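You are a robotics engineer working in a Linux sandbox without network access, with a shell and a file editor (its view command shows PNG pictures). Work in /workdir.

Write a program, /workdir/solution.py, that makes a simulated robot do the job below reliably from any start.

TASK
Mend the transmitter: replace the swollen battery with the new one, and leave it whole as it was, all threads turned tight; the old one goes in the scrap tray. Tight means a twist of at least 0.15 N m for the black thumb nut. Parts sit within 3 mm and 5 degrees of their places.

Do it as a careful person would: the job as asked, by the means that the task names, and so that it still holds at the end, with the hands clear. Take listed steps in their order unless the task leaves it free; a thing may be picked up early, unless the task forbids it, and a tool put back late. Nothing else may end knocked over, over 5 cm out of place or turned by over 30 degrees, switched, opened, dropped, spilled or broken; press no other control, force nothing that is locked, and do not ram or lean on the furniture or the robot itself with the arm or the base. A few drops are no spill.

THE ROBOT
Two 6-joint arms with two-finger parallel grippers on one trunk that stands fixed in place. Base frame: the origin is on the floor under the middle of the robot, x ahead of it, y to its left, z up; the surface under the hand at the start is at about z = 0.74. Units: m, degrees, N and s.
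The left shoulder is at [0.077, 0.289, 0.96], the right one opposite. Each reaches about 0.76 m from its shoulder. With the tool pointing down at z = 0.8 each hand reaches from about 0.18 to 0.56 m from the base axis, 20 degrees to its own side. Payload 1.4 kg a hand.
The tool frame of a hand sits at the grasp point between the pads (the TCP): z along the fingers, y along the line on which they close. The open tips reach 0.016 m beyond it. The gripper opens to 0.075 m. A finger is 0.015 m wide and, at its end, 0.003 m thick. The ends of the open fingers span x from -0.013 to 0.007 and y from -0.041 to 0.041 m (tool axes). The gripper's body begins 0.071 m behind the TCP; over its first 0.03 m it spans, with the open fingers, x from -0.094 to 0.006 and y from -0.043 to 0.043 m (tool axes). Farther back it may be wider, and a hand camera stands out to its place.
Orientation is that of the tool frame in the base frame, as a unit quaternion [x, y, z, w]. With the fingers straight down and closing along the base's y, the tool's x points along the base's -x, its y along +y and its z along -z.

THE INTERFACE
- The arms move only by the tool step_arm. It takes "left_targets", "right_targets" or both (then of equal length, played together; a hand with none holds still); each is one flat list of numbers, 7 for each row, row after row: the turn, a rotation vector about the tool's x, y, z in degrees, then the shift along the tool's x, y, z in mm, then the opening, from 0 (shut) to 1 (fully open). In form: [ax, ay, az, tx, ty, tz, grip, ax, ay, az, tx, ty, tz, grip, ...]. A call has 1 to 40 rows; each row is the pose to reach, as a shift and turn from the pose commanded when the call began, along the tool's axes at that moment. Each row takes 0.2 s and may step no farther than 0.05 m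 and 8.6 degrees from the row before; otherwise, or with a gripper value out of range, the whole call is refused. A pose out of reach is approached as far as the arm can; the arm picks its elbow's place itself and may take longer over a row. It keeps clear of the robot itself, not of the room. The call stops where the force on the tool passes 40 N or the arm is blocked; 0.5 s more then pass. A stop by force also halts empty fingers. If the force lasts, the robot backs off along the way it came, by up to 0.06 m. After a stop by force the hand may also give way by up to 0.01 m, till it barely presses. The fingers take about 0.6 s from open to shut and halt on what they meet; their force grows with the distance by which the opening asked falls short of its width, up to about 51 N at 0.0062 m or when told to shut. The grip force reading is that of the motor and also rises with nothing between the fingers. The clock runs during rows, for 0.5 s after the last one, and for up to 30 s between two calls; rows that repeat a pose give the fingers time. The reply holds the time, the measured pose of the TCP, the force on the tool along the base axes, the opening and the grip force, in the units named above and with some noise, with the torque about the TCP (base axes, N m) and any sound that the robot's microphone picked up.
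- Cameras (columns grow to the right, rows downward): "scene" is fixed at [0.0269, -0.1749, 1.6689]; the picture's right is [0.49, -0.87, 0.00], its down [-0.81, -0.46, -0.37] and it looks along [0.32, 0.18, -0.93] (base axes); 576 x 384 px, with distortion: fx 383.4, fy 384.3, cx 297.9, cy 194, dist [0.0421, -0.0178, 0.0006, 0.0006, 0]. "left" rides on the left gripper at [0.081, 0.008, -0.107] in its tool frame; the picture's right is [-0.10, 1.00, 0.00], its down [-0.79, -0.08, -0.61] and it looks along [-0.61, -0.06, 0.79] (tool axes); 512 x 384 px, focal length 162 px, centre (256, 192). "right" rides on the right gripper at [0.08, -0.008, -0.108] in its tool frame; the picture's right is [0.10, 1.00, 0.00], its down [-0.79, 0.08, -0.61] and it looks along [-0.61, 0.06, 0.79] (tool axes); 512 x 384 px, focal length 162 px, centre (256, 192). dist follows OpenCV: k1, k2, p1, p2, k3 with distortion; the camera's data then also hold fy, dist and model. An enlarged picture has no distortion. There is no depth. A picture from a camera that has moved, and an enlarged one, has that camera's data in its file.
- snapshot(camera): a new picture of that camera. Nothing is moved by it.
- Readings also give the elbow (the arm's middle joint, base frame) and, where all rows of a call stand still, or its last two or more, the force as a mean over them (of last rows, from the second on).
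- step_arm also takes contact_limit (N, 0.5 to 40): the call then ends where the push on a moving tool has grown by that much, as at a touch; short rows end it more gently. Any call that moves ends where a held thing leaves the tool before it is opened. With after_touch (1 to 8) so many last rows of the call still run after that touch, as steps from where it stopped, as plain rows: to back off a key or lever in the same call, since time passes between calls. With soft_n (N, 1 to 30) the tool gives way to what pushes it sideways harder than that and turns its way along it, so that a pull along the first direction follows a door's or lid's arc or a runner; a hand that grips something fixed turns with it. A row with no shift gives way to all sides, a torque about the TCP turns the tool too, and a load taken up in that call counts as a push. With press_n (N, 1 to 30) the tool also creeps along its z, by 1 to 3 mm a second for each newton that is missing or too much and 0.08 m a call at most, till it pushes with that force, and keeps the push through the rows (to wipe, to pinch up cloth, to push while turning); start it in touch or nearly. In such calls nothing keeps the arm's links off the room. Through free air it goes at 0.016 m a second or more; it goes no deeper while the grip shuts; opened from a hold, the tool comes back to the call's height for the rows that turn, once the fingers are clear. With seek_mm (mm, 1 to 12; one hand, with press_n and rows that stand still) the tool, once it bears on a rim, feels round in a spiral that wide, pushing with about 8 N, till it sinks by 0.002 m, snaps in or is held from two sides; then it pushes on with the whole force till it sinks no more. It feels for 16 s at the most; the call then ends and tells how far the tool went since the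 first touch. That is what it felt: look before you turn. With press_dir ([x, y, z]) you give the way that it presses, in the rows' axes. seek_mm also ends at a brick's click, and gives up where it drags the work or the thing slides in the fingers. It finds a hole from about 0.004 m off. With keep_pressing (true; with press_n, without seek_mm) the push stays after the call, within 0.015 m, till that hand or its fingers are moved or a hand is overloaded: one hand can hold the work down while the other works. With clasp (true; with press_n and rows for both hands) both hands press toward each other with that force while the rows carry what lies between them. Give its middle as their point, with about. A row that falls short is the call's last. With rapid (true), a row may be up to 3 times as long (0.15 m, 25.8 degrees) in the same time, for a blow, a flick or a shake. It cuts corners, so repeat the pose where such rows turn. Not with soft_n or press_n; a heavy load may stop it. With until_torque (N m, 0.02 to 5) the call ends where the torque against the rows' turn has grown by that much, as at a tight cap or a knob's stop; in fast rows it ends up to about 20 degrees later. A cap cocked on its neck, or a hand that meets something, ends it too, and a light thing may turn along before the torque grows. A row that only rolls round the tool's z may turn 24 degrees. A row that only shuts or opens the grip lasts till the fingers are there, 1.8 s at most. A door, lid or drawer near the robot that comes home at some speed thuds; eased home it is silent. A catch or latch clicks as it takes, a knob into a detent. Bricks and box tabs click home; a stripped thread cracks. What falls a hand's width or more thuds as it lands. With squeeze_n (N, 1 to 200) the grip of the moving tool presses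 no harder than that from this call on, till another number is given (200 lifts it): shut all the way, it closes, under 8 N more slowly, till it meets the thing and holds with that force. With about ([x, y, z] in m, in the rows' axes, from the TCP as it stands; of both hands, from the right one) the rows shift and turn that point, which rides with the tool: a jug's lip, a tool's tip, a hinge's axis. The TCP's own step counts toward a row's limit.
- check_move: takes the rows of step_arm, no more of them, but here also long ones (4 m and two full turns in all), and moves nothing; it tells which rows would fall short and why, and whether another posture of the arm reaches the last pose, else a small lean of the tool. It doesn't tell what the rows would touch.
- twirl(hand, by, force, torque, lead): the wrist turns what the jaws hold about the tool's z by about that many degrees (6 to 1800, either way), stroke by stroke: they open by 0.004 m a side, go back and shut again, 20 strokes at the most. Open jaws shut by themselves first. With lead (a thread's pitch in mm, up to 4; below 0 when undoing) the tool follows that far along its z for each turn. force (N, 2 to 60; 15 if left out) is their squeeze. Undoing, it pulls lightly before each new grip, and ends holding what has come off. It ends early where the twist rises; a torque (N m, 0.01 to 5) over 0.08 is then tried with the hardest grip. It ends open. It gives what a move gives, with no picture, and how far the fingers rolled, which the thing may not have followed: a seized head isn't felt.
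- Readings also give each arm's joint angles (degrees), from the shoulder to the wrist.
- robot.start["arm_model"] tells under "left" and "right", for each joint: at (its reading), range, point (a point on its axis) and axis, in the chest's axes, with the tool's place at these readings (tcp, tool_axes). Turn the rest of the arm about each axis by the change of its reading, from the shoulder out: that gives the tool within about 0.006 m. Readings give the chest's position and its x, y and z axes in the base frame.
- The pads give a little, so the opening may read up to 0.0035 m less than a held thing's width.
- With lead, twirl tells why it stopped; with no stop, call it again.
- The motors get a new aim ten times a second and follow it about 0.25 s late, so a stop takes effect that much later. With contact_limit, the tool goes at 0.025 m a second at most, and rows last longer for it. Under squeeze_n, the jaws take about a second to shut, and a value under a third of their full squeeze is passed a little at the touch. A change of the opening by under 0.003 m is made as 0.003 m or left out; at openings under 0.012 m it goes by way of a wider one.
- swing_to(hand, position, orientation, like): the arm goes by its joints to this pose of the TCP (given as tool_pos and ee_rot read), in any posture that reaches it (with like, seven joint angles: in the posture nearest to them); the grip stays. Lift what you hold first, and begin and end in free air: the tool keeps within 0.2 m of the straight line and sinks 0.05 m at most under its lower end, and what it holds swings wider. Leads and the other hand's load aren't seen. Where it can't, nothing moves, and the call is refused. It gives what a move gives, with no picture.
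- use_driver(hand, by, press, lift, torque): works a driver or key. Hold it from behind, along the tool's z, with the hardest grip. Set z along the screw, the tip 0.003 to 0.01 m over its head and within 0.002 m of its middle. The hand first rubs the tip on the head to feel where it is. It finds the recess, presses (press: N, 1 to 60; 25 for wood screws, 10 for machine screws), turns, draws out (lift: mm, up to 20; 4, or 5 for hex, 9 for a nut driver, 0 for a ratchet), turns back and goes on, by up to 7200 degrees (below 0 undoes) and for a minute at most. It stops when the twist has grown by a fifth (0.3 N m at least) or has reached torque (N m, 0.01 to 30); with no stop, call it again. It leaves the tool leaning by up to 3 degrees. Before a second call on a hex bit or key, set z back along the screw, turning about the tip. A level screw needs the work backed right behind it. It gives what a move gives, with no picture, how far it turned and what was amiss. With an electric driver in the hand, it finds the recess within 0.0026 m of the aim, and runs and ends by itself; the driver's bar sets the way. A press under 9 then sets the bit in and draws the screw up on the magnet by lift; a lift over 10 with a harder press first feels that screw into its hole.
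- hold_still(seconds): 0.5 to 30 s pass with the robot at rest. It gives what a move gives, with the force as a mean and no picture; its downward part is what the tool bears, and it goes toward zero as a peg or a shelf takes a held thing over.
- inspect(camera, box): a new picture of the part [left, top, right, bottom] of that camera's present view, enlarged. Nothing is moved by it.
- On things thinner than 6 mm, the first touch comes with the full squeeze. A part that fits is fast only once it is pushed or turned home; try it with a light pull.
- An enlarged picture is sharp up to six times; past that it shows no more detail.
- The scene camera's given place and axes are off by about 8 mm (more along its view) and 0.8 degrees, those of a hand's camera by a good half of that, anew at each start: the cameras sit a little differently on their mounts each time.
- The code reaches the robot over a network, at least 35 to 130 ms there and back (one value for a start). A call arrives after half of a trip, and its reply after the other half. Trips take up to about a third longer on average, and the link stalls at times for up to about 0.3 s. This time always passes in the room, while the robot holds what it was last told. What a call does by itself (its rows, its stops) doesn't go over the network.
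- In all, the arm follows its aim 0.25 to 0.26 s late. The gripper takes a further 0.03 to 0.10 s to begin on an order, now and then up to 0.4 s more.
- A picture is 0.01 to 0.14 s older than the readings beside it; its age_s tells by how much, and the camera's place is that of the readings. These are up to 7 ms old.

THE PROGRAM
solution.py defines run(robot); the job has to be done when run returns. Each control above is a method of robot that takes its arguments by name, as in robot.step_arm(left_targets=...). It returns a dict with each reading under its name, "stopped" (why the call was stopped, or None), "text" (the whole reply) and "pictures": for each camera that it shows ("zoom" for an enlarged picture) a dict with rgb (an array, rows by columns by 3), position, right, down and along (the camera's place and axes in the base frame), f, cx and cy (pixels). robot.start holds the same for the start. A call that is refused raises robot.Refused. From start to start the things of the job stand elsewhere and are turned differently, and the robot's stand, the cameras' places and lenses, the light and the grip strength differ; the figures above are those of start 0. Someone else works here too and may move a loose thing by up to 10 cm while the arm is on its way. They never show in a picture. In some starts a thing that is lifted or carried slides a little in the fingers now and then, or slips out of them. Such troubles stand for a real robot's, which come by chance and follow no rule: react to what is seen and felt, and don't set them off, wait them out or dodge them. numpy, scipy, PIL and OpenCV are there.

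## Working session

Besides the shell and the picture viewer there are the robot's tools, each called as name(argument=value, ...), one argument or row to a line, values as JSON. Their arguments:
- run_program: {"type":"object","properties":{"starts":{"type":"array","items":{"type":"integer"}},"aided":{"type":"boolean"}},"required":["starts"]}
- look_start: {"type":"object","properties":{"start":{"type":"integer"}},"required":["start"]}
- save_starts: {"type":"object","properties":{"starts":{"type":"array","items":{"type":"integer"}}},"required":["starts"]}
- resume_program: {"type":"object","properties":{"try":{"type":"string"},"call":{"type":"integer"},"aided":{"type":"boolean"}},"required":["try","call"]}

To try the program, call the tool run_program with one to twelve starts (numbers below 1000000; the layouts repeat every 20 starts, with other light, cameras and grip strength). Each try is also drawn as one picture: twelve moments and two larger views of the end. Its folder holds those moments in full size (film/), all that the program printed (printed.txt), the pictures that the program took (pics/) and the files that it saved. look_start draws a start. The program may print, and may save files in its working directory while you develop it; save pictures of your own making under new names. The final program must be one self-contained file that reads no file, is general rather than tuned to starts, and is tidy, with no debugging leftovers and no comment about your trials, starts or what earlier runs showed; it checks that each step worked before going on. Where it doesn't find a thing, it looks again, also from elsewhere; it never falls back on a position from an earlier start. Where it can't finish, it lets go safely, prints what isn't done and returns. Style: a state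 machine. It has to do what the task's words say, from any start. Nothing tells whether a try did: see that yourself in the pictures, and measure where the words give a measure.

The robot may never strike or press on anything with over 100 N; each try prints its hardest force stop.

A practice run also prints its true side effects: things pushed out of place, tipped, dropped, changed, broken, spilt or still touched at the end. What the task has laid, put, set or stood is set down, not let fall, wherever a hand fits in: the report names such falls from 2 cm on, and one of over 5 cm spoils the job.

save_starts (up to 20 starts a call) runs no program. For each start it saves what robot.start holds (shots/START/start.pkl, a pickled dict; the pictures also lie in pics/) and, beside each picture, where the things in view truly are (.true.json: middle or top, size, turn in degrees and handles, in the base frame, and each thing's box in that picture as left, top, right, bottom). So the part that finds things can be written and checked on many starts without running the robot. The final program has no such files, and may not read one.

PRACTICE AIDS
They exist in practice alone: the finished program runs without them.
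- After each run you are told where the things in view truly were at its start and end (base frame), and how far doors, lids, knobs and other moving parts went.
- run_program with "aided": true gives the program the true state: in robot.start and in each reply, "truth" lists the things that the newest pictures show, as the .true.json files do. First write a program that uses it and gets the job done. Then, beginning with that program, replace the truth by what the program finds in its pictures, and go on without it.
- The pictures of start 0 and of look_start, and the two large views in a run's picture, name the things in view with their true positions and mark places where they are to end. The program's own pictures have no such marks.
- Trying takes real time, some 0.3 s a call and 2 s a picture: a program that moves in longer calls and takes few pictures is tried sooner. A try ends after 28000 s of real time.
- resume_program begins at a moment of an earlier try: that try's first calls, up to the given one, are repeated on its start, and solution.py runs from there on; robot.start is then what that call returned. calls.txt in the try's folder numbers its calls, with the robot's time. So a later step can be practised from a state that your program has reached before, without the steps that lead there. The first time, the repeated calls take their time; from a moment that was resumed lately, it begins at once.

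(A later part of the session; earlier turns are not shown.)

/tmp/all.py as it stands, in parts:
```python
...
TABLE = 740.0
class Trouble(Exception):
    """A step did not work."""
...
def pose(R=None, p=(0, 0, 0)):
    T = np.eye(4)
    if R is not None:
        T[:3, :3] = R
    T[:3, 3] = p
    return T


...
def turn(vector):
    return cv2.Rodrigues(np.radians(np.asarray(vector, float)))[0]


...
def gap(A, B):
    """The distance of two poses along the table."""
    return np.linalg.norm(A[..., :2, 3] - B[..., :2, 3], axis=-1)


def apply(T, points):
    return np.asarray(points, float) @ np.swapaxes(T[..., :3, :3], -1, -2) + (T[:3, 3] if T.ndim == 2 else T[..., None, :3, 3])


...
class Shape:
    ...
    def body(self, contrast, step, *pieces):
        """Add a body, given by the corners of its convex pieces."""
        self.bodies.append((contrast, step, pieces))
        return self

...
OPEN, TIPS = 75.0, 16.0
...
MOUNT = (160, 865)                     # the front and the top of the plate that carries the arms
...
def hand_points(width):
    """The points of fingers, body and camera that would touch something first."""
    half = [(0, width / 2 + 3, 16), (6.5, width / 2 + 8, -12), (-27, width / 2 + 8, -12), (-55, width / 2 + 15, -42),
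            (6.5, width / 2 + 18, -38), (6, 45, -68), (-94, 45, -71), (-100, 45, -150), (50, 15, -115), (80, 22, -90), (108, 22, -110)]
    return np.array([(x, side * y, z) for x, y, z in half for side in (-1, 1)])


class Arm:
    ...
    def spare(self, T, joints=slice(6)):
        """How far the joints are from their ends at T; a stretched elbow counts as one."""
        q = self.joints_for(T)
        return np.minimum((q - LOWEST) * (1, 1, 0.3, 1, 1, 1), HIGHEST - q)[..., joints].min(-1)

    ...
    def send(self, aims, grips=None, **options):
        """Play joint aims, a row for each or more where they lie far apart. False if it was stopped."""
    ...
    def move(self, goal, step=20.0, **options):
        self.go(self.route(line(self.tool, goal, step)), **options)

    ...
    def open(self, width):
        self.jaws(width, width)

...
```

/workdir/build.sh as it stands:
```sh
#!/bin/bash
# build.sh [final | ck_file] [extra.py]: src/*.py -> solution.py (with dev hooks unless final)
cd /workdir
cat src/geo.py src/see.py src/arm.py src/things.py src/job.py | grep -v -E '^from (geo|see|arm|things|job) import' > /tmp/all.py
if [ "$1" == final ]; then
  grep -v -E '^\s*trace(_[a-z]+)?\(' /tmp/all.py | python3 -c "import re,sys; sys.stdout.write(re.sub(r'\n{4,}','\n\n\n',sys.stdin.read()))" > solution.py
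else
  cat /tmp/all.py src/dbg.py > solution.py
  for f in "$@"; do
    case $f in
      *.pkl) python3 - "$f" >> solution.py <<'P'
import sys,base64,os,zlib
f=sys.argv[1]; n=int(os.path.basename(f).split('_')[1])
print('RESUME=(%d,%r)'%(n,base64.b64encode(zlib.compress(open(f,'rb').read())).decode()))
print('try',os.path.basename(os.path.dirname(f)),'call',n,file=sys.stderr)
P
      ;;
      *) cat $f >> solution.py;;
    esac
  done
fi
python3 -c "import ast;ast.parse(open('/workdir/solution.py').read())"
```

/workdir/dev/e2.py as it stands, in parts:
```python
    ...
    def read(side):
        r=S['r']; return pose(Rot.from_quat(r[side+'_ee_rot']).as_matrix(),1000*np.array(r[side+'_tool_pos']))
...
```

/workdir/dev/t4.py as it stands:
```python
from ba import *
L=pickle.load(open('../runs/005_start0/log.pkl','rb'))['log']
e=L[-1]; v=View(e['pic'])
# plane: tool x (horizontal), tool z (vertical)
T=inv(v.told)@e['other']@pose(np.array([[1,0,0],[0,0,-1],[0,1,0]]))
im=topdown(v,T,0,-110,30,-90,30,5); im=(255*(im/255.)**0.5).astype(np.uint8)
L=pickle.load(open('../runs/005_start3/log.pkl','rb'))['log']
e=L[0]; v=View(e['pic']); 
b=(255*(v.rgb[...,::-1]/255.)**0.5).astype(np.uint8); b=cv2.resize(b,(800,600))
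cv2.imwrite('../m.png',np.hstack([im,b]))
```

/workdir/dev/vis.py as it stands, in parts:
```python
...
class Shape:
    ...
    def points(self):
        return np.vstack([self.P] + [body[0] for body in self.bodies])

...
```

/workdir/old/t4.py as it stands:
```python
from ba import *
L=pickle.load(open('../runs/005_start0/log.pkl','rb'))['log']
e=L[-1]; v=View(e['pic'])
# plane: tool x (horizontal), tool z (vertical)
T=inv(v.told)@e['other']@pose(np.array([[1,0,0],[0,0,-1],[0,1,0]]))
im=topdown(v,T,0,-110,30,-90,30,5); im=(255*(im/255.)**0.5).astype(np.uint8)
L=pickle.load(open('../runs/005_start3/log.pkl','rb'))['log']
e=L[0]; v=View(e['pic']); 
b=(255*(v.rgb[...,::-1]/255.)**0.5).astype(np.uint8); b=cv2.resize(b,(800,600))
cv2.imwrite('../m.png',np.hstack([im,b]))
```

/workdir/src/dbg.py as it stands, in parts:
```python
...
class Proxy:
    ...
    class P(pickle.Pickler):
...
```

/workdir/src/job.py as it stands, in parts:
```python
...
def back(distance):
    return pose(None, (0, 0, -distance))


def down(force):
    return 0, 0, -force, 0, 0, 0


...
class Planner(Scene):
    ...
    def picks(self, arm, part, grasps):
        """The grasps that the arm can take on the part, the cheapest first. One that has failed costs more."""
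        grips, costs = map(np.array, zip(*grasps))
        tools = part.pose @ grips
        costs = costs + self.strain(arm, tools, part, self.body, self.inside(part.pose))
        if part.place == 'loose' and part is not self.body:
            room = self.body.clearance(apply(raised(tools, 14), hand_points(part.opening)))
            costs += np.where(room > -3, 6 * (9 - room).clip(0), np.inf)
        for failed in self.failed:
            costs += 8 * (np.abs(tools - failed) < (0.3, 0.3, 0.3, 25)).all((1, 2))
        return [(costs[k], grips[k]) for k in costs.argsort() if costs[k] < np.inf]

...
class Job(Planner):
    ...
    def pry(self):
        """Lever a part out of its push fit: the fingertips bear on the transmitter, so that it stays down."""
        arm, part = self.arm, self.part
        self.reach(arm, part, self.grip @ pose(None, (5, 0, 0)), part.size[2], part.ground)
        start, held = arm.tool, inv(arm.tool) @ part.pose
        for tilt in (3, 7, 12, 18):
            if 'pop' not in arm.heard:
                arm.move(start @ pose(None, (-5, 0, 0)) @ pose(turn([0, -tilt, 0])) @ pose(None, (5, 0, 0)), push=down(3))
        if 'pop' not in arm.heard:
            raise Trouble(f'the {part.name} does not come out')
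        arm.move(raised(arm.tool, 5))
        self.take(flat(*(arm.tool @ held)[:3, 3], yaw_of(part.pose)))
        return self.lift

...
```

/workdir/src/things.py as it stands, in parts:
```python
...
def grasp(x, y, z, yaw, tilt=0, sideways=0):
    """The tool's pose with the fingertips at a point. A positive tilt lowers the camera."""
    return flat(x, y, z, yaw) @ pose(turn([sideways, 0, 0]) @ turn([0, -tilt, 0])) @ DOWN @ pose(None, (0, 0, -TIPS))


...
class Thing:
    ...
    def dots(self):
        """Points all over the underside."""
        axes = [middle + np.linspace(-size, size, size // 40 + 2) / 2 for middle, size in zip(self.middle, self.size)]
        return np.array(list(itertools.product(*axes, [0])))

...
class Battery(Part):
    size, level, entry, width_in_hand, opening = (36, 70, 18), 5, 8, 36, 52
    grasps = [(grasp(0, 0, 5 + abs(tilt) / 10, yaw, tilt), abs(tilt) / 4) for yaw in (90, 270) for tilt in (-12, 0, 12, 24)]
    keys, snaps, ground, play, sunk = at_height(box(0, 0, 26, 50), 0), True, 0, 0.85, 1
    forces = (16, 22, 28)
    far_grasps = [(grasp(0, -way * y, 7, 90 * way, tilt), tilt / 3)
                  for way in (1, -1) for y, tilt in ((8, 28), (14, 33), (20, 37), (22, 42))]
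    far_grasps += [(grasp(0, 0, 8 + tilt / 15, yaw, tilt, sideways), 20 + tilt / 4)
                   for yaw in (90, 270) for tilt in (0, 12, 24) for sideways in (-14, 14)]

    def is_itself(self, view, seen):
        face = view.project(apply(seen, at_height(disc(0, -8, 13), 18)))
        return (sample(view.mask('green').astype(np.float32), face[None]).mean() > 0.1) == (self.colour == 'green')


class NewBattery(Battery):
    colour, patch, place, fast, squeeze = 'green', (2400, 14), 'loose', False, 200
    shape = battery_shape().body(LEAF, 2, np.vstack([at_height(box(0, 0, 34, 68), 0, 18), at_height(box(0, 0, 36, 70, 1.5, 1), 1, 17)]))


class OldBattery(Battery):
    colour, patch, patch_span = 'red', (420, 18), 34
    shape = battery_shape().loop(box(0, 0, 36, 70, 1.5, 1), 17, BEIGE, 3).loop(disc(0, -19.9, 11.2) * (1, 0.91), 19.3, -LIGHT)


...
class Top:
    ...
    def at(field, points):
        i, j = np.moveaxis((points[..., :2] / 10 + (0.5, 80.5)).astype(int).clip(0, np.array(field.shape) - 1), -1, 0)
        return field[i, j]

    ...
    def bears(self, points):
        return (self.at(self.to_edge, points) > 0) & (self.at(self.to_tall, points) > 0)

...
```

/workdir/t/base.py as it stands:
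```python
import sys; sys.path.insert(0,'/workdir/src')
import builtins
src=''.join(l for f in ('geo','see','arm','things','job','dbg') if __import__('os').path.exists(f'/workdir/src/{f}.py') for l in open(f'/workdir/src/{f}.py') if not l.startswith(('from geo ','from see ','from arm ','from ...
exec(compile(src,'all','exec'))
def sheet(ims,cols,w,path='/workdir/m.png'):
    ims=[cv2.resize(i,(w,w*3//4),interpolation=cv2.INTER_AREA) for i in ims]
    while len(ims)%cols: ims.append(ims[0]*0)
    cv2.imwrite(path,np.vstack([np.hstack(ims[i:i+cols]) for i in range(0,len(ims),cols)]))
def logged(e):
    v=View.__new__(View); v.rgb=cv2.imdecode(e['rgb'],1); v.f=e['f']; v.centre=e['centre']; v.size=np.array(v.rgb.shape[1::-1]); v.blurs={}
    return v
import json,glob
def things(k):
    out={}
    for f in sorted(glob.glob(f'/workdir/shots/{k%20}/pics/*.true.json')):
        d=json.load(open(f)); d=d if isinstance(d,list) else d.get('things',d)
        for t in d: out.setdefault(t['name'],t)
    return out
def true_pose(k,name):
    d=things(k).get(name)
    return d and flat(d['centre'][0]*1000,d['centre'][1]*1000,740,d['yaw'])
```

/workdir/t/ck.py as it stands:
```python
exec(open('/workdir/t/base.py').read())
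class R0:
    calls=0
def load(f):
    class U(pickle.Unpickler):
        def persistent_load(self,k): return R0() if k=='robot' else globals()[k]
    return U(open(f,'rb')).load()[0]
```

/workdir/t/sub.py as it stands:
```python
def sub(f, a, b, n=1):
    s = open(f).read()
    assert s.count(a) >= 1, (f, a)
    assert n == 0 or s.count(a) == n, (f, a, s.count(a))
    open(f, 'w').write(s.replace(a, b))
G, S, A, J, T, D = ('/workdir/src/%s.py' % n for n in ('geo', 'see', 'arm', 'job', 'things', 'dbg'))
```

```bash
cd /workdir/t && grep -n "def pry" -A16 ../src/job.py && grep -n "def strain" -A16 ../src/job.py && python3 - <<'EOF'
exec(open('sub.py').read())
sub(J,"""        for tilt in (3, 7, 12, 18):
            if 'pop' not in arm.heard:
                arm.move(start @ pose(None, (-5, 0, 0)) @ pose(turn([0, -tilt, 0])) @ pose(None, (5, 0, 0)), push=down(3))
""","""        for tilt, force in ((3, 4), (7, 7), (12, 10), (18, 13)):
            if 'pop' not in arm.heard:
                arm.move(start @ pose(None, (-5, 0, 0)) @ pose(turn([0, -tilt, 0])) @ pose(None, (5, 0, 0)), push=down(force))
""")
EOF
cd .. && echo 'STOP = lambda job, name: name in ("carry","recover")' > x/stopc.py && ./build.sh runs/036_start118/ck_0264_pry.pkl x/stopc.py
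```

```text
540:    def pry(self):
541-        """Lever a part out of its push fit: the fingertips bear on the transmitter, so that it stays down."""
542-        arm, part = self.arm, self.part
543-        self.reach(arm, part, self.grip @ pose(None, (5, 0, 0)), part.size[2], part.ground)
544-        start, held = arm.tool, inv(arm.tool) @ part.pose
545-        for tilt in (3, 7, 12, 18):
546-            if 'pop' not in arm.heard:
547-                arm.move(start @ pose(None, (-5, 0, 0)) @ pose(turn([0, -tilt, 0])) @ pose(None, (5, 0, 0)), push=down(3))
548-        if 'pop' not in arm.heard:
549-            raise Trouble(f'the {part.name} does not come out')
550-        arm.move(raised(arm.tool, 5))
551-        self.take(flat(*(arm.tool @ held)[:3, 3], yaw_of(part.pose)))
552-        return self.lift
553-
554-    def stroke(self, way):
555-        """The joints for one turn of the hand on the nut, corrected by a look at both ends and the middle."""
556-        arm, nut, routes = self.arm, self.part, []
207:    def strain(self, arm, tools, *apart):
208-        """The cost of working at each tool pose: infinite where the joints or the hand lack room."""
209-        spare = np.minimum(arm.spare(tools), arm.spare(tools @ back(30)))
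210-        points = apply(tools, hand_points(50))
211-        clear = (spare > 4) & self.top.clear(points) & (points[..., 4:, 2] > TABLE + 10).all(-1)
212-        clear &= (self.top.bears(points) | (np.abs(points[..., 1]) < 560)).all(-1)
213-        off_mount = np.maximum(points[..., 0] - MOUNT[0], points[..., 2] - MOUNT[1])
214-        clear &= (off_mount[..., :-4].min(-1) > 5) & (off_mount[..., -2:].min(-1) > -2)
215-        cost = 100 / spare.clip(4, 25) + (45 - off_mount.min(-1)).clip(0) / 5
216-        for thing in self.others(*apart):
217-            room = np.maximum(thing.distance(thing.pose, points) - 6, points[..., 2] - TABLE - thing.size[2] - 4).min(-1)
218-            cost = cost + np.where(room > 0, 0, np.inf if thing is self.body else 60 - 5 * room)
219-        return np.where(clear, cost, np.inf)
220-
221-    def crowding(self, thing, poses):
222-        """The cost of laying a thing at each pose: infinite where it has no room."""
223-        points = apply(poses, thing.dots())try 036_start118 call 264
```

resume_program(
  try="036_start118",
  call=264,
  aided=true,
)

```text
start 118: the program ran to its end; ended at 390 s after 15 calls; force stops 0; side effects: rc swollen is still touched; picture: runs/037_start118/film.png
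truly, at the start (base frame, m): transmitter housing middle [0.39, 0.302, 0.766], turned -117.0 degrees; screen board middle [0.357, 0.32, 0.774], turned -117.0 degrees; orange key pad middle [0.329, 0.334, 0.776], turned -117.0 degrees; white face plate middle [0.357, 0.32, 0.785], turned -117.0 degrees; new battery middle [0.23, 0.106, 0.749], turned -70.0 degrees; black thumb nut middle [0.35, 0.393, 0.786], turned -117.0 degrees; black thumb nut middle [0.293, 0.283, 0.786], turned -117.0 degrees; blue stick knob middle [0.398, 0.364, 0.79], turned -117.0 degrees; blue stick knob middle [0.345, 0.261, 0.79], turned -117.0 degrees; scrap top [0.285, -0.12, 0.744], turned -90.0 degrees; scrap tray middle [0.285, -0.12, 0.754], turned -90.0 degrees; leaflet middle [0.664, 0.169, 0.873], turned -90.0 degrees
truly, at the end (base frame, m): transmitter housing middle [0.388, 0.306, 0.766], turned -116.0 degrees; screen board middle [0.259, 0.463, 0.748], turned 1.0 degrees; orange key pad middle [0.26, 0.431, 0.75], turned 1.0 degrees; white face plate middle [0.44, 0.502, 0.752], turned -29.0 degrees; new battery middle [0.23, 0.106, 0.749], turned -70.0 degrees; black thumb nut middle [0.401, 0.122, 0.747], turned -88.0 degrees; black thumb nut middle [0.46, 0.103, 0.747], turned -34.0 degrees; blue stick knob middle [0.3, 0.179, 0.749], turned -151.0 degrees; blue stick knob middle [0.357, 0.16, 0.749], turned -115.0 degrees; swollen battery middle [0.352, 0.323, 0.771], turned -116.0 degrees; scrap top [0.285, -0.12, 0.744], turned -90.0 degrees; scrap tray middle [0.285, -0.12, 0.754], turned -90.0 degrees; leaflet middle [0.664, 0.169, 0.873], turned -90.0 degrees
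29  0.6   0.41 -0.38 -0.35 -0.23]
 272     . l t386 [349.6 324.8 761.0 y153.1 t9.6] F [ 2.1 -0.6  3.2] Mz 0.05 w35.7 lead [ 0.44 -0.61  1.39 -2.53 -1.13 -0.77]
 273     . l t386 [349.3 324.8 760.3 y153.3 t5.8] F [ 3.6 -0.3  6.7] Mz 0.07 w35.7 lead [ 0.5  -0.1   1.63 -3.28 -1.62 -0.99]
 274     . l t387 [348.6 324.7 759.2 y153.3 t0.5] F [ 3.1 -0.1  6.9] Mz 0.17 w35.7 lead [ 0.54  0.71  1.4  -2.71 -1.77 -1.01]
 275  ## step_arm ['heard: pop']
 275     . l t388 [347.8 325.1 759.1 y153.0 t5.0] F [ 2.7 -0.2 10.9] Mz -0.02 w35.7 lead [ 0.63  1.18  2.07 -2.4  -1.79 -0.76]
 276     . l t389 [347.4 325.3 761.2 y153.0 t4.9] F [-0.4 -0.1 -2.2] Mz 0.06 w35.7 lead [ 0.25 -1.34 -0.63  0.88 -0.26 -0.49]
 276 == lift t=389 cpu=2 swollen battery tray
 277     . l t390 [346.2 325.7 775.4 y152.9 t5.0] F [-0.8  0.3 -2.1] Mz 0.06 w35.7 lead [ 0.14 -0.94 -0.9   0.8  -0.16 -0.27]
 278    fit swollen battery q=0.88 d [ 0.7 -1.7  0.2] [ 3.9  0.3 -0.3] at [352.4 322.5 760.7 y-117.0 t3.9] lean [ 0.3 -1.7 -0. ] lift -1.2
 279    fit transmitter q=0.91 d [ 0.5  2.2 -1.6] [ 0.4  0.4 -0.3] at [353.8 322.5 738.4 y-116.9 t0.6] lean [ 0.3 -1.7 -0. ] lift -1.2
 279 == carry t=390 cpu=2 swollen battery tray
STOPPED
```

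```bash
cd /workdir && ./build.sh runs/036_start109/ck_0309_pry.pkl x/stopc.py
```

```text
try 036_start109 call 309
```

resume_program(
  try="036_start109",
  call=309,
  aided=true,
)

```text
start 109: the program ran to its end; ended at 488 s after 17 calls; force stops 0; side effects: rc swollen is still touched; picture: runs/038_start109/film.png
truly, at the start (base frame, m): transmitter housing middle [0.492, 0.048, 0.766], turned -99.0 degrees; screen board middle [0.455, 0.054, 0.774], turned -99.0 degrees; orange key pad middle [0.424, 0.059, 0.776], turned -99.0 degrees; white face plate middle [0.455, 0.054, 0.785], turned -99.0 degrees; new battery middle [0.323, 0.229, 0.749], turned 2.0 degrees; black thumb nut middle [0.425, 0.121, 0.786], turned -99.0 degrees; black thumb nut middle [0.406, -0.002, 0.786], turned -99.0 degrees; blue stick knob middle [0.48, 0.109, 0.79], turned -99.0 degrees; blue stick knob middle [0.462, -0.006, 0.79], turned -99.0 degrees; scrap top [0.335, -0.17, 0.744], turned -90.0 degrees; scrap tray middle [0.335, -0.17, 0.754], turned -90.0 degrees
truly, at the end (base frame, m): transmitter housing middle [0.418, 0.087, 0.766], turned -110.0 degrees; screen board middle [0.32, 0.339, 0.748], turned -61.0 degrees; orange key pad middle [0.292, 0.324, 0.75], turned -61.0 degrees; white face plate middle [0.498, 0.283, 0.752], turned -30.0 degrees; new battery middle [0.367, 0.26, 0.749], turned -5.0 degrees; black thumb nut middle [0.279, 0.394, 0.747], turned -2.0 degrees; black thumb nut middle [0.34, 0.435, 0.747], turned 53.0 degrees; blue stick knob middle [0.275, 0.167, 0.749], turned -120.0 degrees; blue stick knob middle [0.396, 0.415, 0.749], turned -27.0 degrees; swollen battery middle [0.382, 0.097, 0.768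], turned -109.0 degrees; scrap top [0.335, -0.17, 0.744], turned -90.0 degrees; scrap tray middle [0.335, -0.17, 0.754], turned -90.0 degrees; leaflet middle [0.755, 0.222, 0.873], turned -93.0 degrees
0.17  1.53  0.58 -0.88  0.16  0.06]
 319     . r t483 [387.2 106.5 761.2 y-16.8 t0.1] F [3.3 4.3 3.1] Mz 0.0 w35.6 lead [-0.3   0.69  0.29 -0.25  0.2   0.18]
 320     . r t484 [387.3 105.0 760.7 y-16.8 t2.1] F [-5.4 -5.1  4.2] Mz -0.08 w35.6 lead [-0.43  2.25 -0.27  1.04  2.    0.69]
 321     . r t485 [387.9 104.3 761.8 y-16.9 t5.1] F [-5.4 -4.2  7.5] Mz -0.04 w35.6 lead [-0.65  4.1  -0.98  1.95  3.    0.99]
 322  ## step_arm ['heard: pop']
 322     . r t486 [388.0 103.8 761.2 y-17.0 t10.9] F [-4.3 -2.7 11. ] Mz -0.1 w35.6 lead [-0.35  4.81  0.36  0.83  1.77  0.77]
 323     . r t487 [389.0 103.4 765.0 y-16.7 t10.8] F [-3.7 -3.  -0.7] Mz -0.05 w35.6 lead [-0.15 -1.    0.03  0.17  0.51  0.04]
 323 == lift t=487 cpu=2 swollen battery tray
 324     . r t488 [388.2 101.9 774.5 y-16.7 t11.1] F [ 0.4  0.5 -1.9] Mz 0.02 w35.6 lead [-0.07 -1.3  -0.57  0.61  0.18 -0.19]
 325    fit swollen battery q=0.92 d [-0.1 -0.6  0.9] [-5.9 -0.2  0.6] at [380.4 104.0 760.3 y-106.4 t6.2] lean [-1.   0.8 -0. ] lift -5.1
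 326    fit transmitter q=0.94 d [1.6 0.2 0.5] [-0.   0.2 -0.1] at [382.7 106.1 740.5 y-107.2 t0.2] lean [-1.   0.8 -0. ] lift -5.1
 326 == carry t=488 cpu=2 swollen battery tray
STOPPED
```

```bash
cd /workdir && python3 - <<'EOF'
import glob,re
for f in sorted(glob.glob('runs/02[3-9]*/printed.txt')+glob.glob('runs/03[0-9]*/printed.txt')):
    L=open(f).read().split('\n'); st=''
    for i,l in enumerate(L):
        if ' == ' in l: st=l; k=i
        if 'passed its limit' in l: print(f.split('/')[1], re.sub(r' cpu=\d+','',st), '| +',i-k, '|', re.sub(' +',' ',[x for x in L[:i] if '   . ' in x][-1])[:90])
EOF
```

```text
032_start13  443 == release t=677 new battery table | + 1 |  443 . l t677 [515.6 106.0 756.1 y-89.8 t1.6] F [-5.8 3.1 20. ] Mz 0.07 w35.3 lead [-0.79 
032_start13  451 == pick t=692 new battery table | + 12 |  462 . l t704 [508.7 113.4 766.6 y91.5 t13.6] F [-5.9 -0.1 13.3] Mz -0.01 w52.6 lead [ 0.6
036_start105  164 == release t=241 thumb nut table | + 1 |  164 . l t241 [353.3 299.8 753.8 y-75.7 t0.8] F [-2. 1.1 9.7] Mz 0.0 w20.7 lead [-0.04 1.7
```

```bash
cd /workdir/t && grep -n "top.clear\|def clear" -A1 ../src/*.py && grep -n "def recover" -A22 ../src/job.py && grep -n "def plan" -A18 ../src/job.py && grep -n "def run" -A12 ../src/job.py | head -16 && grep -n "def goals" -A10 ../src/job.py && grep -n "def jaws" -A9 ../src/arm.py
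```

```text
../src/arm.py:272:        needed = depths[((self.spare(choices, slice(1, 4)) > 3) & self.top.clear(apply(choices, points))).argmax(0)]
../src/arm.py-273-        steps = np.arange(len(path))
--
../src/job.py:211:        clear = (spare > 4) & self.top.clear(points) & (points[..., 4:, 2] > TABLE + 10).all(-1)
../src/job.py-212-        clear &= (self.top.bears(points) | (np.abs(points[..., 1]) < 560)).all(-1)
--
../src/things.py:232:    def clearance(self, points):
../src/things.py-233-        """How far a set of points keeps from the transmitter as it now is."""
--
../src/things.py:272:    def clear(self, points):
../src/things.py-273-        """Whether a set of points keeps off what is tall."""
434:    def recover(self):
435-        """Get clear of the work, and see how things stand."""
436-        arm, part, lost = self.active, self.part, self.active.has_lost_load()
437-        if lost:
438-            part.place, part.pose, arm.load = 'loose', flat(*(arm.tool @ arm.held)[:2, 3], TABLE), None
439-        if not arm.load:
440-            arm.open(min(OPEN, max(arm.grip, arm.width + 12, 50 * lost)))
441-        arm.move(arm.drawn_in(raised(arm.tool, max(0, CRUISE - arm.tool[2, 3]))[None])[0], 10)
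442-        if self.worker is None:
443-            return self.prepare
444-        if arm.load:
445-            poses, costs = self.spots(arm, part)
446-            self.to, self.targets = 'table', (poses, costs + gap(poses, arm.tool) / 25)
447-            return self.carry
448-        if not lost:
449-            self.overlook(self.body, self.worker)
450-        return self.find if part is not None and part.place == 'loose' else self.plan
451-
452-    def find(self):
453-        """Find the part anew, and see from above how it lies."""
454-        self.search(self.active, self.part)
455-        self.overlook(self.part)
456-        return self.plan
460:    def plan(self):
461-        self.errands += 1
462-        if self.errands > 60 or (not self.to_do() and self.home is None):
463-            return self.finish
464-        if not self.to_do():
465-            self.bench = self.home
466-            moved = gap(self.body.pose, self.home) > 30 or abs(yaw_of(inv(self.home) @ self.body.pose)) > 15
467-            return self.slide if moved else self.finish
468-        if gap(self.body.pose, self.bench) > 45:
469-            return self.arrange
470-        self.part, to = self.to_do()[0]
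471-        self.arm, self.grip, self.to, self.targets = self.choose(self.part, to)
472-        self.route = None
473-        return self.approach
474-
475-    def approach(self):
476-        arm, part, before = self.arm, self.part, self.part.pose
477-        self.use(arm)
478-        arm.grip = part.opening
348:    def run(self, state):
349-        while state:
350-            trace_state(self, state)
351-            try:
352-                state = state()
353-            except Exception as trouble:
354-                print(f'{state.__name__}: {trouble}')
355-                trace_error(trouble)
356-                self.troubles += 1
357-                state = self.report if state == self.finish else self.recover if self.troubles < 20 else self.finish
358-
359-    def to_do(self):
360-        """The parts that are still to be handled, in order, each with the place it is to go to."""
--
830:def run(robot):
831-    job = Job(robot)
241:    def goals(self, arm, part, to):
242-        """The poses at which a part may end, and their costs."""
243-        if to == 'table':
244-            poses, costs = self.spots(arm, part)
245-            other, = (other for other in self.arms if other is not arm)
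246-            shared = (540 - np.linalg.norm(poses[:, :2, 3] - other.base[:2], axis=1)).clip(0)
247-            return poses @ part.righting, costs + gap(poses, self.body.pose) / 25 + shared / 12
248-        if to == 'tray':
249-            return flat(*self.tray.pose[:2, 3], TABLE + self.tray.floor, np.arange(0, 360, 15)), np.zeros(24)
250-        turns = np.arange(0, 360, 30) if isinstance(part, Round) else np.zeros(1)
251-        return self.body.pose @ part.seat @ flat(0, 0, 0, turns), 0 * turns
303:    def jaws(self, order, width, **options):
304-        """Give the fingers an order, with the arm at ease, and wait till they have come to that width."""
305-        aim = self.q + (self.aim - self.q).clip(*self.band)
306-        for _ in range(4):
307-            self.send([aim], [order], **options)
308-            if abs(self.width - width) < 1.8:
309-                break
310-
311-    def open(self, width):
312-        self.jaws(width, width)
```

```bash
cd /workdir/t && python3 - <<'EOF'
exec(open('sub.py').read())
sub(T,'''    def clear(self, points):
        """Whether a set of points keeps off what is tall."""
        return self.at(self.to_tall, points).min(-1) > 15
''','''    def room(self, points):
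        """How far a set of points keeps from what is tall."""
        return self.at(self.to_tall, points).min(-1)
''')
sub(A,"& self.top.clear(apply(choices, points)))","& (self.top.room(apply(choices, points)) > 15))")
sub(J,"""        points = apply(tools, hand_points(50))
        clear = (spare > 4) & self.top.clear(points) & (points[..., 4:, 2] > TABLE + 10).all(-1)
        clear &= (self.top.bears(points) | (np.abs(points[..., 1]) < 560)).all(-1)
        off_mount = np.maximum(points[..., 0] - MOUNT[0], points[..., 2] - MOUNT[1])
        clear &= (off_mount[..., :-4].min(-1) > 5) & (off_mount[..., -2:].min(-1) > -2)
        cost = 100 / spare.clip(4, 25) + (45 - off_mount.min(-1)).clip(0) / 5
""","""        points, before = (apply(tools @ back(distance), hand_points(50)) for distance in (0, 43))
        off_mount = np.minimum(*(np.maximum(P[..., 0] - MOUNT[0], P[..., 2] - MOUNT[1]) for P in (points, before)))
        off_tall = self.top.room(points)
        clear = (spare > 4) & (off_tall > 0) & (points[..., 4:, 2] > TABLE + 10).all(-1)
        clear &= (self.top.bears(points) | (np.abs(points[..., 1]) < 560)).all(-1)
        clear &= (off_mount[..., :-4].min(-1) > 5) & (off_mount[..., -2:].min(-1) > 0)
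        cost = 100 / spare.clip(4, 25) + (45 - off_mount.min(-1)).clip(0) / 5 + 80 * (off_tall < 15)
""")
sub(J,"""            return poses @ part.righting, costs + gap(poses, self.body.pose) / 25 + shared / 12
""","""            hemmed = (110 - self.top.room(apply(poses, part.dots()))).clip(0)
            return poses @ part.righting, costs + gap(poses, self.body.pose) / 25 + shared / 12 + hemmed / 15
""")
sub(J,"costs += 8 * (np.abs(tools - failed)","costs += 15 * (np.abs(tools - failed)")
sub(J,"self.troubles < 20","self.troubles < 30")
sub(J,"""        self.errands += 1
        if self.errands > 60 or""","""        self.errands += 1
        for arm in self.arms:
            arm.heard = ''
        if self.errands > 80 or""")
sub(J,"""        if not arm.load:
            arm.open(min(OPEN, max(arm.grip""","""        if 'pop' in arm.heard:
            part.fast = False
        if not arm.load:
            arm.open(min(OPEN, max(arm.grip""")
sub(J,"""        if 'pop' not in arm.heard:
            raise Trouble(f'the {part.name} does not come out')
""","""        if 'pop' not in arm.heard:
            self.failed.append(start)
            raise Trouble(f'the {part.name} does not come out')
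""")
sub(A,"self.send([aim], [order], **options)","self.send([aim] * 3, [self.grip, self.grip, order], **options)")
sub(T,"""    colour, patch, patch_span = 'red', (420, 18), 34
""","""    colour, patch, patch_span = 'red', (420, 18), 34
    grasps, far_grasps = Battery.grasps[:6], Battery.grasps[6:] + Battery.far_grasps    # it cannot be levered from a backward lean
""")
sub(T,"for yaw in (90, 270) for tilt in (-12, 0, 12, 24)]","for tilt in (0, 12, 24, -12) for yaw in (90, 270)]")
EOF
grep -n "grasps\[" ../src/*.py; grep -n "sticks in the housing" -B8 ../src/job.py
```

```text
../src/job.py:303:            worst.append(np.min([self.strain(arm, poses @ part.seat @ grip, *self.others()) for grip, _ in part.grasps[:4]], 0))
../src/job.py:336:            costs = self.puts(self.worker, part, 'table', goals, part.grasps[0][0])
../src/things.py:199:    grasps, far_grasps = Battery.grasps[:6], Battery.grasps[6:] + Battery.far_grasps    # it cannot be levered from a backward lean
535-        host = self.inside(arm.tool @ arm.held)
536-        arm.move(raised(arm.tool, part.entry + 8), 4)
537-        self.see_load(arm)
538-        if host is self.body and part.snaps:
539-            self.see(arm, self.body, 6)
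540-            if self.offset(arm.tool @ arm.held)[2, 3] < 4:
541-                arm.touch_down(40)
542-                arm.load, part.place, part.fast = None, 'seat', True
543:                raise Trouble(f'the {part.name} sticks in the housing')
```

```bash
cd /workdir/t && python3 - <<'EOF'
exec(open('sub.py').read())
sub(T,"""    grasps = [(grasp(0, 0, 5 + abs(tilt) / 10, yaw, tilt), abs(tilt) / 4) for tilt in (0, 12, 24, -12) for yaw in (90, 270)]
""","""    grasps = [(grasp(0, 0, 5 + tilt / 10, yaw, tilt), tilt / 4) for yaw in (90, 270) for tilt in (0, 12, 24)]
    leaning_back = [(grasp(0, 0, 6.2, yaw, -12), 3) for yaw in (90, 270)]    # these give no lever to pry with
""")
sub(T,"""    grasps, far_grasps = Battery.grasps[:6], Battery.grasps[6:] + Battery.far_grasps    # it cannot be levered from a backward lean
""","""    far_grasps = Battery.far_grasps + Battery.leaning_back
""")
sub(T,"""'green', (2400, 14), 'loose', False, 200
""","""'green', (2400, 14), 'loose', False, 200
    grasps = Battery.grasps + Battery.leaning_back
""")
sub(J,"part.grasps[:4]","part.grasps[:3]")
sub(J,"arm.load, part.place, part.fast = None, 'seat', True","arm.load, arm.heard, part.place, part.fast = None, '', 'seat', True")
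EOF
cat t4.py; time timeout 570 python3 cover.py v
```

```text
# offline planning on the true layouts
from base import *
class R:
    Refused=KeyError; calls=0
def make(k):
    r=R(); r.start=pickle.load(open(f'/workdir/shots/{k}/start.pkl','rb')); j=Job(r)
    j.accept=None; b=j.body; b.pose=true_pose(k,'white face plate')
    for p in b.parts: p.pose=b.pose@p.seat
    b.new.pose=true_pose(k,'new battery'); j.tray.pose=true_pose(k,'scrap tray')
    C=Top.CELLS; near=min(200,j.tray.pose[0,3]-85)
    top=((C[...,0]>near)&(C[...,0]<850)&(C[...,1]>-500)&(C[...,1]<700)).astype(np.uint8)
    L=true_pose(k,'leaflet'); tall=np.zeros_like(top)
    if L is not None: P=np.abs(apply(inv(L),C)); tall=((P[...,0]<210)&(P[...,1]<97)).astype(np.uint8)
    j.top.to_edge,j.top.to_tall=(10*cv2.distanceTransform(f,cv2.DIST_L2,5).clip(0,90) for f in (top,1-tall))
    return j
ims=[]
for k in (map(int,sys.argv[1:]) if len(sys.argv)>1 else range(20)):
    j=make(k); b=j.body; print('----',k); t=time.time()
    try:
        j.worker,b.pose=j.workplace()
        for p in b.parts:
            if p.place=='seat': p.pose=b.pose@p.seat
        j.reserve()
        import contextlib
        for p in b.knobs+b.nuts+[b.plate,b.board]:
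            with contextlib.redirect_stdout(io.StringIO()): a,g,to,goals=j.choose(p,'table')
            p.pose=p.spot if p.spot is not None else goals[0][j.puts(a,p,to,goals,g).argmin()]; p.place='loose'; p.spot=None
        for p,to in ((b.old,'tray'),(b.new,'seat')):
            for leg in range(3):
                a,g,t2,goals=j.choose(p,to); p.pose=goals[0][j.puts(a,p,t2,goals,g).argmin()]; p.place='loose' if t2=='table' else t2
                if t2==to: break
                print('     relay',fmt(p.pose))
    except Trouble as e: print('TROUBLE',e)
    print('   cpu',round(time.time()-t,1)); ims.append(draw_map(j,3)[60:])
h=[np.hstack((ims+[ims[0]*0]*3)[i:i+3]) for i in range(0,len(ims),3)]; cv2.imwrite('/workdir/m.png',np.vstack(h))
0 new battery [460.8 -210.5 729.9 y59.6 t2.8] 1/15 [(560, -210, 44)]
0 screen board [514.9 239.5 740.0 y-0.5 t0.0] 2/4 [(574, 239, -15), (585, 310, 14)]
1 thumb nut [281.1 518.7 741.1 y-120.3 t0.3] 1/14 [(210, 589, -105)]
2 thumb nut [299.2 537.9 743.7 y-120.0 t0.3] 1/11 [(256, 580, -104)]
3 new battery [599.2 -85.3 737.8 y-122.6 t0.8] 3/12 [(659, -85, -137), (699, -85, -137), (641, -42, -107)]
3 thumb nut [277.8 479.2 738.1 y179.9 t0.3] 1/13 [(177, 479, 164)]
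3 stick knob [435.2 340.0 740.7 y-179.7 t0.2] 2/10 [(495, 340, 165), (505, 269, -164)]
4 screen board [518.0 378.2 740.0 y29.8 t0.0] 1/8 [(618, 378, 14)]
7 stick knob [539.7 442.9 742.5 y-120.0 t0.3] 1/9 [(582, 400, -104)]
8 thumb nut [559.5 341.0 739.0 y-60.0 t0.1] 2/10 [(619, 341, -75), (601, 298, -45)]
10 stick knob [500.6 82.3 742.4 y-29.8 t0.2] 1/7 [(571, 11, -14)]
10 stick knob [481.3 23.1 742.7 y-30.0 t0.1] 1/10 [(581, 23, -44)]
12 thumb nut [500.4 59.1 740.4 y-119.8 t0.4] 1/9 [(600, 59, -134)]
13 thumb nut [514.7 140.7 740.3 y-90.2 t0.2] 1/5 [(557, 98, -75)]
13 stick knob [518.8 260.9 741.0 y-89.9 t0.2] 1/11 [(589, 190, -74)]
13 stick knob [521.2 200.3 740.2 y-90.5 t0.6] 1/8 [(621, 200, -105)]
14 new battery [624.0 6.7 739.8 y99.0 t0.8] 3/13 [(684, 6, 83), (666, 49, 113), (694, 77, 113)]
14 thumb nut [400.6 603.8 743.7 y0.0 t0.0] 2/15 [(329, 674, 15), (300, 603, -14)]
14 thumb nut [361.1 559.4 742.0 y-149.8 t0.1] 1/13 [(318, 601, -134)]
15 new battery [625.2 -240.9 725.5 y-121.7 t4.2] 1/16 [(725, -240, -136)]
15 thumb nut [458.1 333.3 735.9 y0.0 t0.1] 1/10 [(518, 333, -14)]
15 stick knob [479.4 200.8 740.2 y-89.9 t0.1] 2/7 [(521, 243, -74), (521, 158, -74)]
15 stick knob [475.2 261.1 736.3 y-29.9 t0.5] 2/11 [(517, 303, -14), (517, 218, -14)]
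16 thumb nut [559.6 259.4 741.0 y-29.9 t0.1] 2/7 [(601, 301, -14), (601, 216, -14)]
17 thumb nut [460.1 459.8 740.9 y-119.9 t0.2] 2/8 [(530, 530, -104), (530, 389, -104)]
17 thumb nut [461.4 520.5 741.5 y-90.1 t0.4] 2/13 [(521, 520, -105), (503, 478, -75)]
17 stick knob [274.7 181.8 742.2 y-120.1 t0.3] 1/12 [(174, 181, -135)]
17 stick knob [481.7 141.9 742.7 y-90.0 t0.0] 1/7 [(524, 184, -74)]
18 screen board [256.2 454.9 740.0 y-0.3 t0.0] 2/6 [(213, 497, 14), (213, 412, 14)]
19 thumb nut [576.4 279.8 740.1 y-59.9 t0.1] 1/12 [(676, 279, -74)]
{'new battery': [225, 8], 'screen board': [111, 5], 'face plate': [53, 0], 'thumb nut': [478, 18], 'stick knob': [440, 13]}
real	3m18.738s
user	5m45.127s
sys	0m20.162s
```

```bash
cd /workdir/t && timeout 570 python3 t4.py 2>&1 | cut -c1-150 | sed -E 's/np.float64//g'
```

```text
---- 0
   0 labour [(8.2), (11.0)]
   0 plan swollen battery tray 12.12 right [-0.0 -3.3 21.9 y-90.0 t12.0] tray
   0 plan new battery seat 35.82 right [0.0 0.0 21.0 y90.0 t0.0] table
     relay [280.0 -80.0 740.0 y180.0 t0.0]
   0 plan new battery seat 14.55 left [-0.0 -0.0 21.0 y-90.0 t0.0] seat
   cpu 3.4
---- 1
   0 labour [(7.8), (inf)]
   0 plan swollen battery tray 26.87 left [-0.0 -6.5 22.0 y-90.0 t24.0] tray
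   0 plan new battery seat 27.64 left [-0.0 -6.5 22.0 y-90.0 t24.0] seat
   cpu 2.1
---- 2
   0 labour [(4.0), (inf)]
   0 plan swollen battery tray 29.88 left [-0.0 -0.0 21.0 y-90.0 t0.0] table
     relay [320.0 40.0 740.0 y-120.0 t0.0]
   0 plan swollen battery tray 8.98 right [0.0 0.0 21.0 y90.0 t0.0] tray
   0 plan new battery seat 19.14 left [-0.0 -6.5 22.0 y-90.0 t24.0] seat
   cpu 2.9
---- 3
   0 labour [(11.6), (inf)]
   0 workplace 28.97 left [358.0 197.0 740.0 y-164.0 t0.0]
   0 plan swollen battery tray 15.30 left [-0.0 -6.5 22.0 y-90.0 t24.0] tray
   0 plan new battery seat 63.29 right [3.5 -6.5 23.8 y-96.1 t27.6] table
     relay [360.0 -40.0 740.0 y-60.0 t0.0]
   0 plan new battery seat 13.68 left [-0.0 -0.0 21.0 y-90.0 t0.0] seat
   cpu 3.5
---- 4
   0 labour [(7.7), (inf)]
   0 plan swollen battery tray 31.00 left [-0.0 -0.0 21.0 y-90.0 t0.0] table
     relay [320.0 20.0 740.0 y-120.0 t0.0]
   0 plan swollen battery tray 8.14 right [0.0 0.0 21.0 y90.0 t0.0] tray
   0 plan new battery seat 43.69 right [-0.0 -6.5 22.0 y-90.0 t24.0] table
     relay [380.0 0.0 740.0 y-90.0 t0.0]
   0 plan new battery seat 16.43 left [-0.0 -3.3 21.9 y-90.0 t12.0] seat
   cpu 3.5
---- 5
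   0 labour [(9.3), (inf)]
   0 plan swollen battery tray 10.84 left [-0.0 -0.0 21.0 y-90.0 t0.0] tray
   0 plan new battery seat 45.57 right [0.0 3.3 21.9 y90.0 t12.0] table
     relay [280.0 60.0 740.0 y180.0 t0.0]
   0 plan new battery seat 15.71 left [-0.0 -0.0 21.0 y-90.0 t0.0] seat
   cpu 2.8
---- 6
   0 labour [(13.1), (inf)]
   0 workplace 31.08 left [418.0 154.0 740.0 y-121.0 t0.0]
   0 plan swollen battery tray 28.79 left [-0.0 -0.0 21.0 y-90.0 t0.0] table
     relay [320.0 40.0 740.0 y-120.0 t0.0]
   0 plan swollen battery tray 8.47 right [0.0 0.0 21.0 y90.0 t0.0] tray
   0 plan new battery seat 42.62 right [-0.0 -6.5 22.0 y-90.0 t24.0] table
     relay [380.0 -20.0 740.0 y-30.0 t0.0]
   0 plan new battery seat 14.64 left [-0.0 -0.0 21.0 y-90.0 t0.0] seat
   cpu 4.6
---- 7
   0 labour [(4.6), (inf)]
   0 plan swollen battery tray 19.12 left [-0.0 -6.5 22.0 y-90.0 t24.0] tray
   0 plan new battery seat 32.86 left [0.0 0.0 21.0 y90.0 t0.0] table
     relay [420.0 100.0 740.0 y-30.0 t0.0]
   0 plan new battery seat 12.27 left [-0.0 -0.0 21.0 y-90.0 t0.0] seat
   cpu 2.7
---- 8
   0 labour [(4.9), (inf)]
   0 plan swollen battery tray 10.31 left [-0.0 -0.0 21.0 y-90.0 t0.0] tray
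   0 plan new battery seat 39.68 right [0.0 0.0 21.0 y90.0 t0.0] table
     relay [280.0 -140.0 740.0 y180.0 t0.0]
   0 plan new battery seat 17.47 left [-0.0 -3.3 21.9 y-90.0 t12.0] seat
   cpu 2.4
---- 9
   0 labour [(19.7), (inf)]
   0 workplace 34.44 left [415.0 114.0 740.0 y-114.0 t0.0]
   0 plan swollen battery tray 16.31 left [-0.0 -6.5 22.0 y-90.0 t24.0] tray
   0 plan new battery seat 14.97 left [-0.0 -0.0 21.0 y-90.0 t0.0] seat
   cpu 2.9
---- 10
   0 labour [(17.8), (11.1)]
   0 workplace 31.30 left [343.0 60.0 740.0 y-69.0 t0.0]
   0 plan swollen battery tray 11.99 right [-0.0 -0.0 21.0 y-90.0 t0.0] tray
   0 plan new battery seat 42.86 right [0.0 6.5 22.0 y90.0 t24.0] table
     relay [400.0 -80.0 740.0 y120.0 t0.0]
   0 plan new battery seat 16.70 left [-0.0 -0.0 21.0 y-90.0 t0.0] seat
   cpu 3.7
---- 11
   0 labour [(5.4), (inf)]
   0 plan swollen battery tray 24.56 left [-0.0 -6.5 22.0 y-90.0 t24.0] tray
   0 plan new battery seat 19.30 left [-0.0 -3.3 21.9 y-90.0 t12.0] seat
   cpu 1.9
---- 12
   0 labour [(4.1), (inf)]
   0 plan swollen battery tray 16.22 left [-0.0 -0.0 21.0 y-90.0 t0.0] tray
   0 plan new battery seat 34.22 right [-0.0 -0.0 21.0 y-90.0 t0.0] table
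     relay [320.0 -20.0 740.0 y-60.0 t0.0]
   0 plan new battery seat 12.40 left [-0.0 -0.0 21.0 y-90.0 t0.0] seat
   cpu 2.9
---- 13
   0 labour [(8.7), (inf)]
   0 plan swollen battery tray 8.99 left [-0.0 -0.0 21.0 y-90.0 t0.0] tray
   0 plan new battery seat 27.96 left [-0.0 -3.3 21.9 y-90.0 t12.0] seat
   cpu 1.9
---- 14
   0 labour [(8.8), (inf)]
   0 plan swollen battery tray 12.43 left [-0.0 -0.0 21.0 y-90.0 t0.0] tray
   0 plan new battery seat 135.50 right [-0.0 32.7 18.9 y90.0 t42.0] table
     relay [340.0 80.0 740.0 y150.0 t0.0]
   0 plan new battery seat 14.80 left [-0.0 -0.0 21.0 y-90.0 t0.0] seat
   cpu 3.0
---- 15
   0 labour [(5.7), (20.1)]
   0 plan swollen battery tray 10.72 right [-0.0 -0.0 21.0 y-90.0 t0.0] tray
   0 plan new battery seat 43.97 right [-0.0 -6.5 22.0 y-90.0 t24.0] seat
   cpu 2.4
---- 16
   0 labour [(inf), (inf)]
   0 workplace 33.37 left [368.0 146.0 740.0 y-35.0 t0.0]
   0 plan swollen battery tray 16.18 right [-0.0 -6.5 22.0 y-90.0 t24.0] tray
   0 plan new battery seat 33.71 left [0.0 6.5 22.0 y90.0 t24.0] seat
   cpu 4.4
---- 17
   0 labour [(4.0), (inf)]
   0 plan swollen battery tray 13.12 left [-0.0 -0.0 21.0 y-90.0 t0.0] tray
   0 plan new battery seat 18.94 left [0.0 3.3 21.9 y-90.0 t12.0] seat
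   cpu 1.5
---- 18
   0 labour [(4.4), (inf)]
   0 plan swollen battery tray 12.49 left [-0.0 -0.0 21.0 y-90.0 t0.0] tray
   0 plan new battery seat 22.07 left [0.0 3.3 21.9 y-90.0 t12.0] seat
   cpu 1.8
---- 19
   0 labour [(inf), (inf)]
   0 workplace 46.95 left [362.0 170.0 740.0 y-28.0 t0.0]
   0 plan swollen battery tray 17.42 right [-0.0 -6.5 22.0 y-90.0 t24.0] tray
   0 plan new battery seat 25.09 right [-0.0 -6.5 22.0 y-90.0 t24.0] seat
   cpu 3.5
```

```bash
cd /workdir && ls && cp -r src bak/src_039 && cat build.sh && wc -l src/*.py && ls runs | tail -30
```

```text
bak
build.sh
dev
lay.png
m.png
mont.py
old
pics
resume.sh
runs
shots
show.sh
solution.py
src
start0
states.sh
t
x
#!/bin/bash
# build.sh [final | ck_file] [extra.py]: src/*.py -> solution.py (with dev hooks unless final)
cd /workdir
cat src/geo.py src/see.py src/arm.py src/things.py src/job.py | grep -v -E '^from (geo|see|arm|things|job) import' > /tmp/all.py
if [ "$1" == final ]; then
  grep -v -E '^\s*trace(_[a-z]+)?\(' /tmp/all.py | python3 -c "import re,sys; sys.stdout.write(re.sub(r'\n{4,}','\n\n\n',sys.stdin.read()))" > solution.py
else
  cat /tmp/all.py src/dbg.py > solution.py
  for f in "$@"; do
    case $f in
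      *.pkl) python3 - "$f" >> solution.py <<'P'
import sys,base64,os,zlib
f=sys.argv[1]; n=int(os.path.basename(f).split('_')[1])
print('RESUME=(%d,%r)'%(n,base64.b64encode(zlib.compress(open(f,'rb').read())).decode()))
print('try',os.path.basename(os.path.dirname(f)),'call',n,file=sys.stderr)
P
      ;;
      *) cat $f >> solution.py;;
    esac
  done
fi
python3 -c "import ast;ast.parse(open('/workdir/solution.py').read())"
  349 src/arm.py
   99 src/dbg.py
  112 src/geo.py
  839 src/job.py
  220 src/see.py
  285 src/things.py
 1904 total
033_start1
033_start12
033_start18
033_start9
034_start100
034_start101
034_start102
034_start103
034_start104
034_start105
034_start106
034_start107
034_start108
034_start109
035_start110
035_start111
035_start112
035_start113
035_start114
035_start115
035_start116
035_start117
035_start118
035_start119
036_start105
036_start109
036_start113
036_start118
037_start118
038_start109
```

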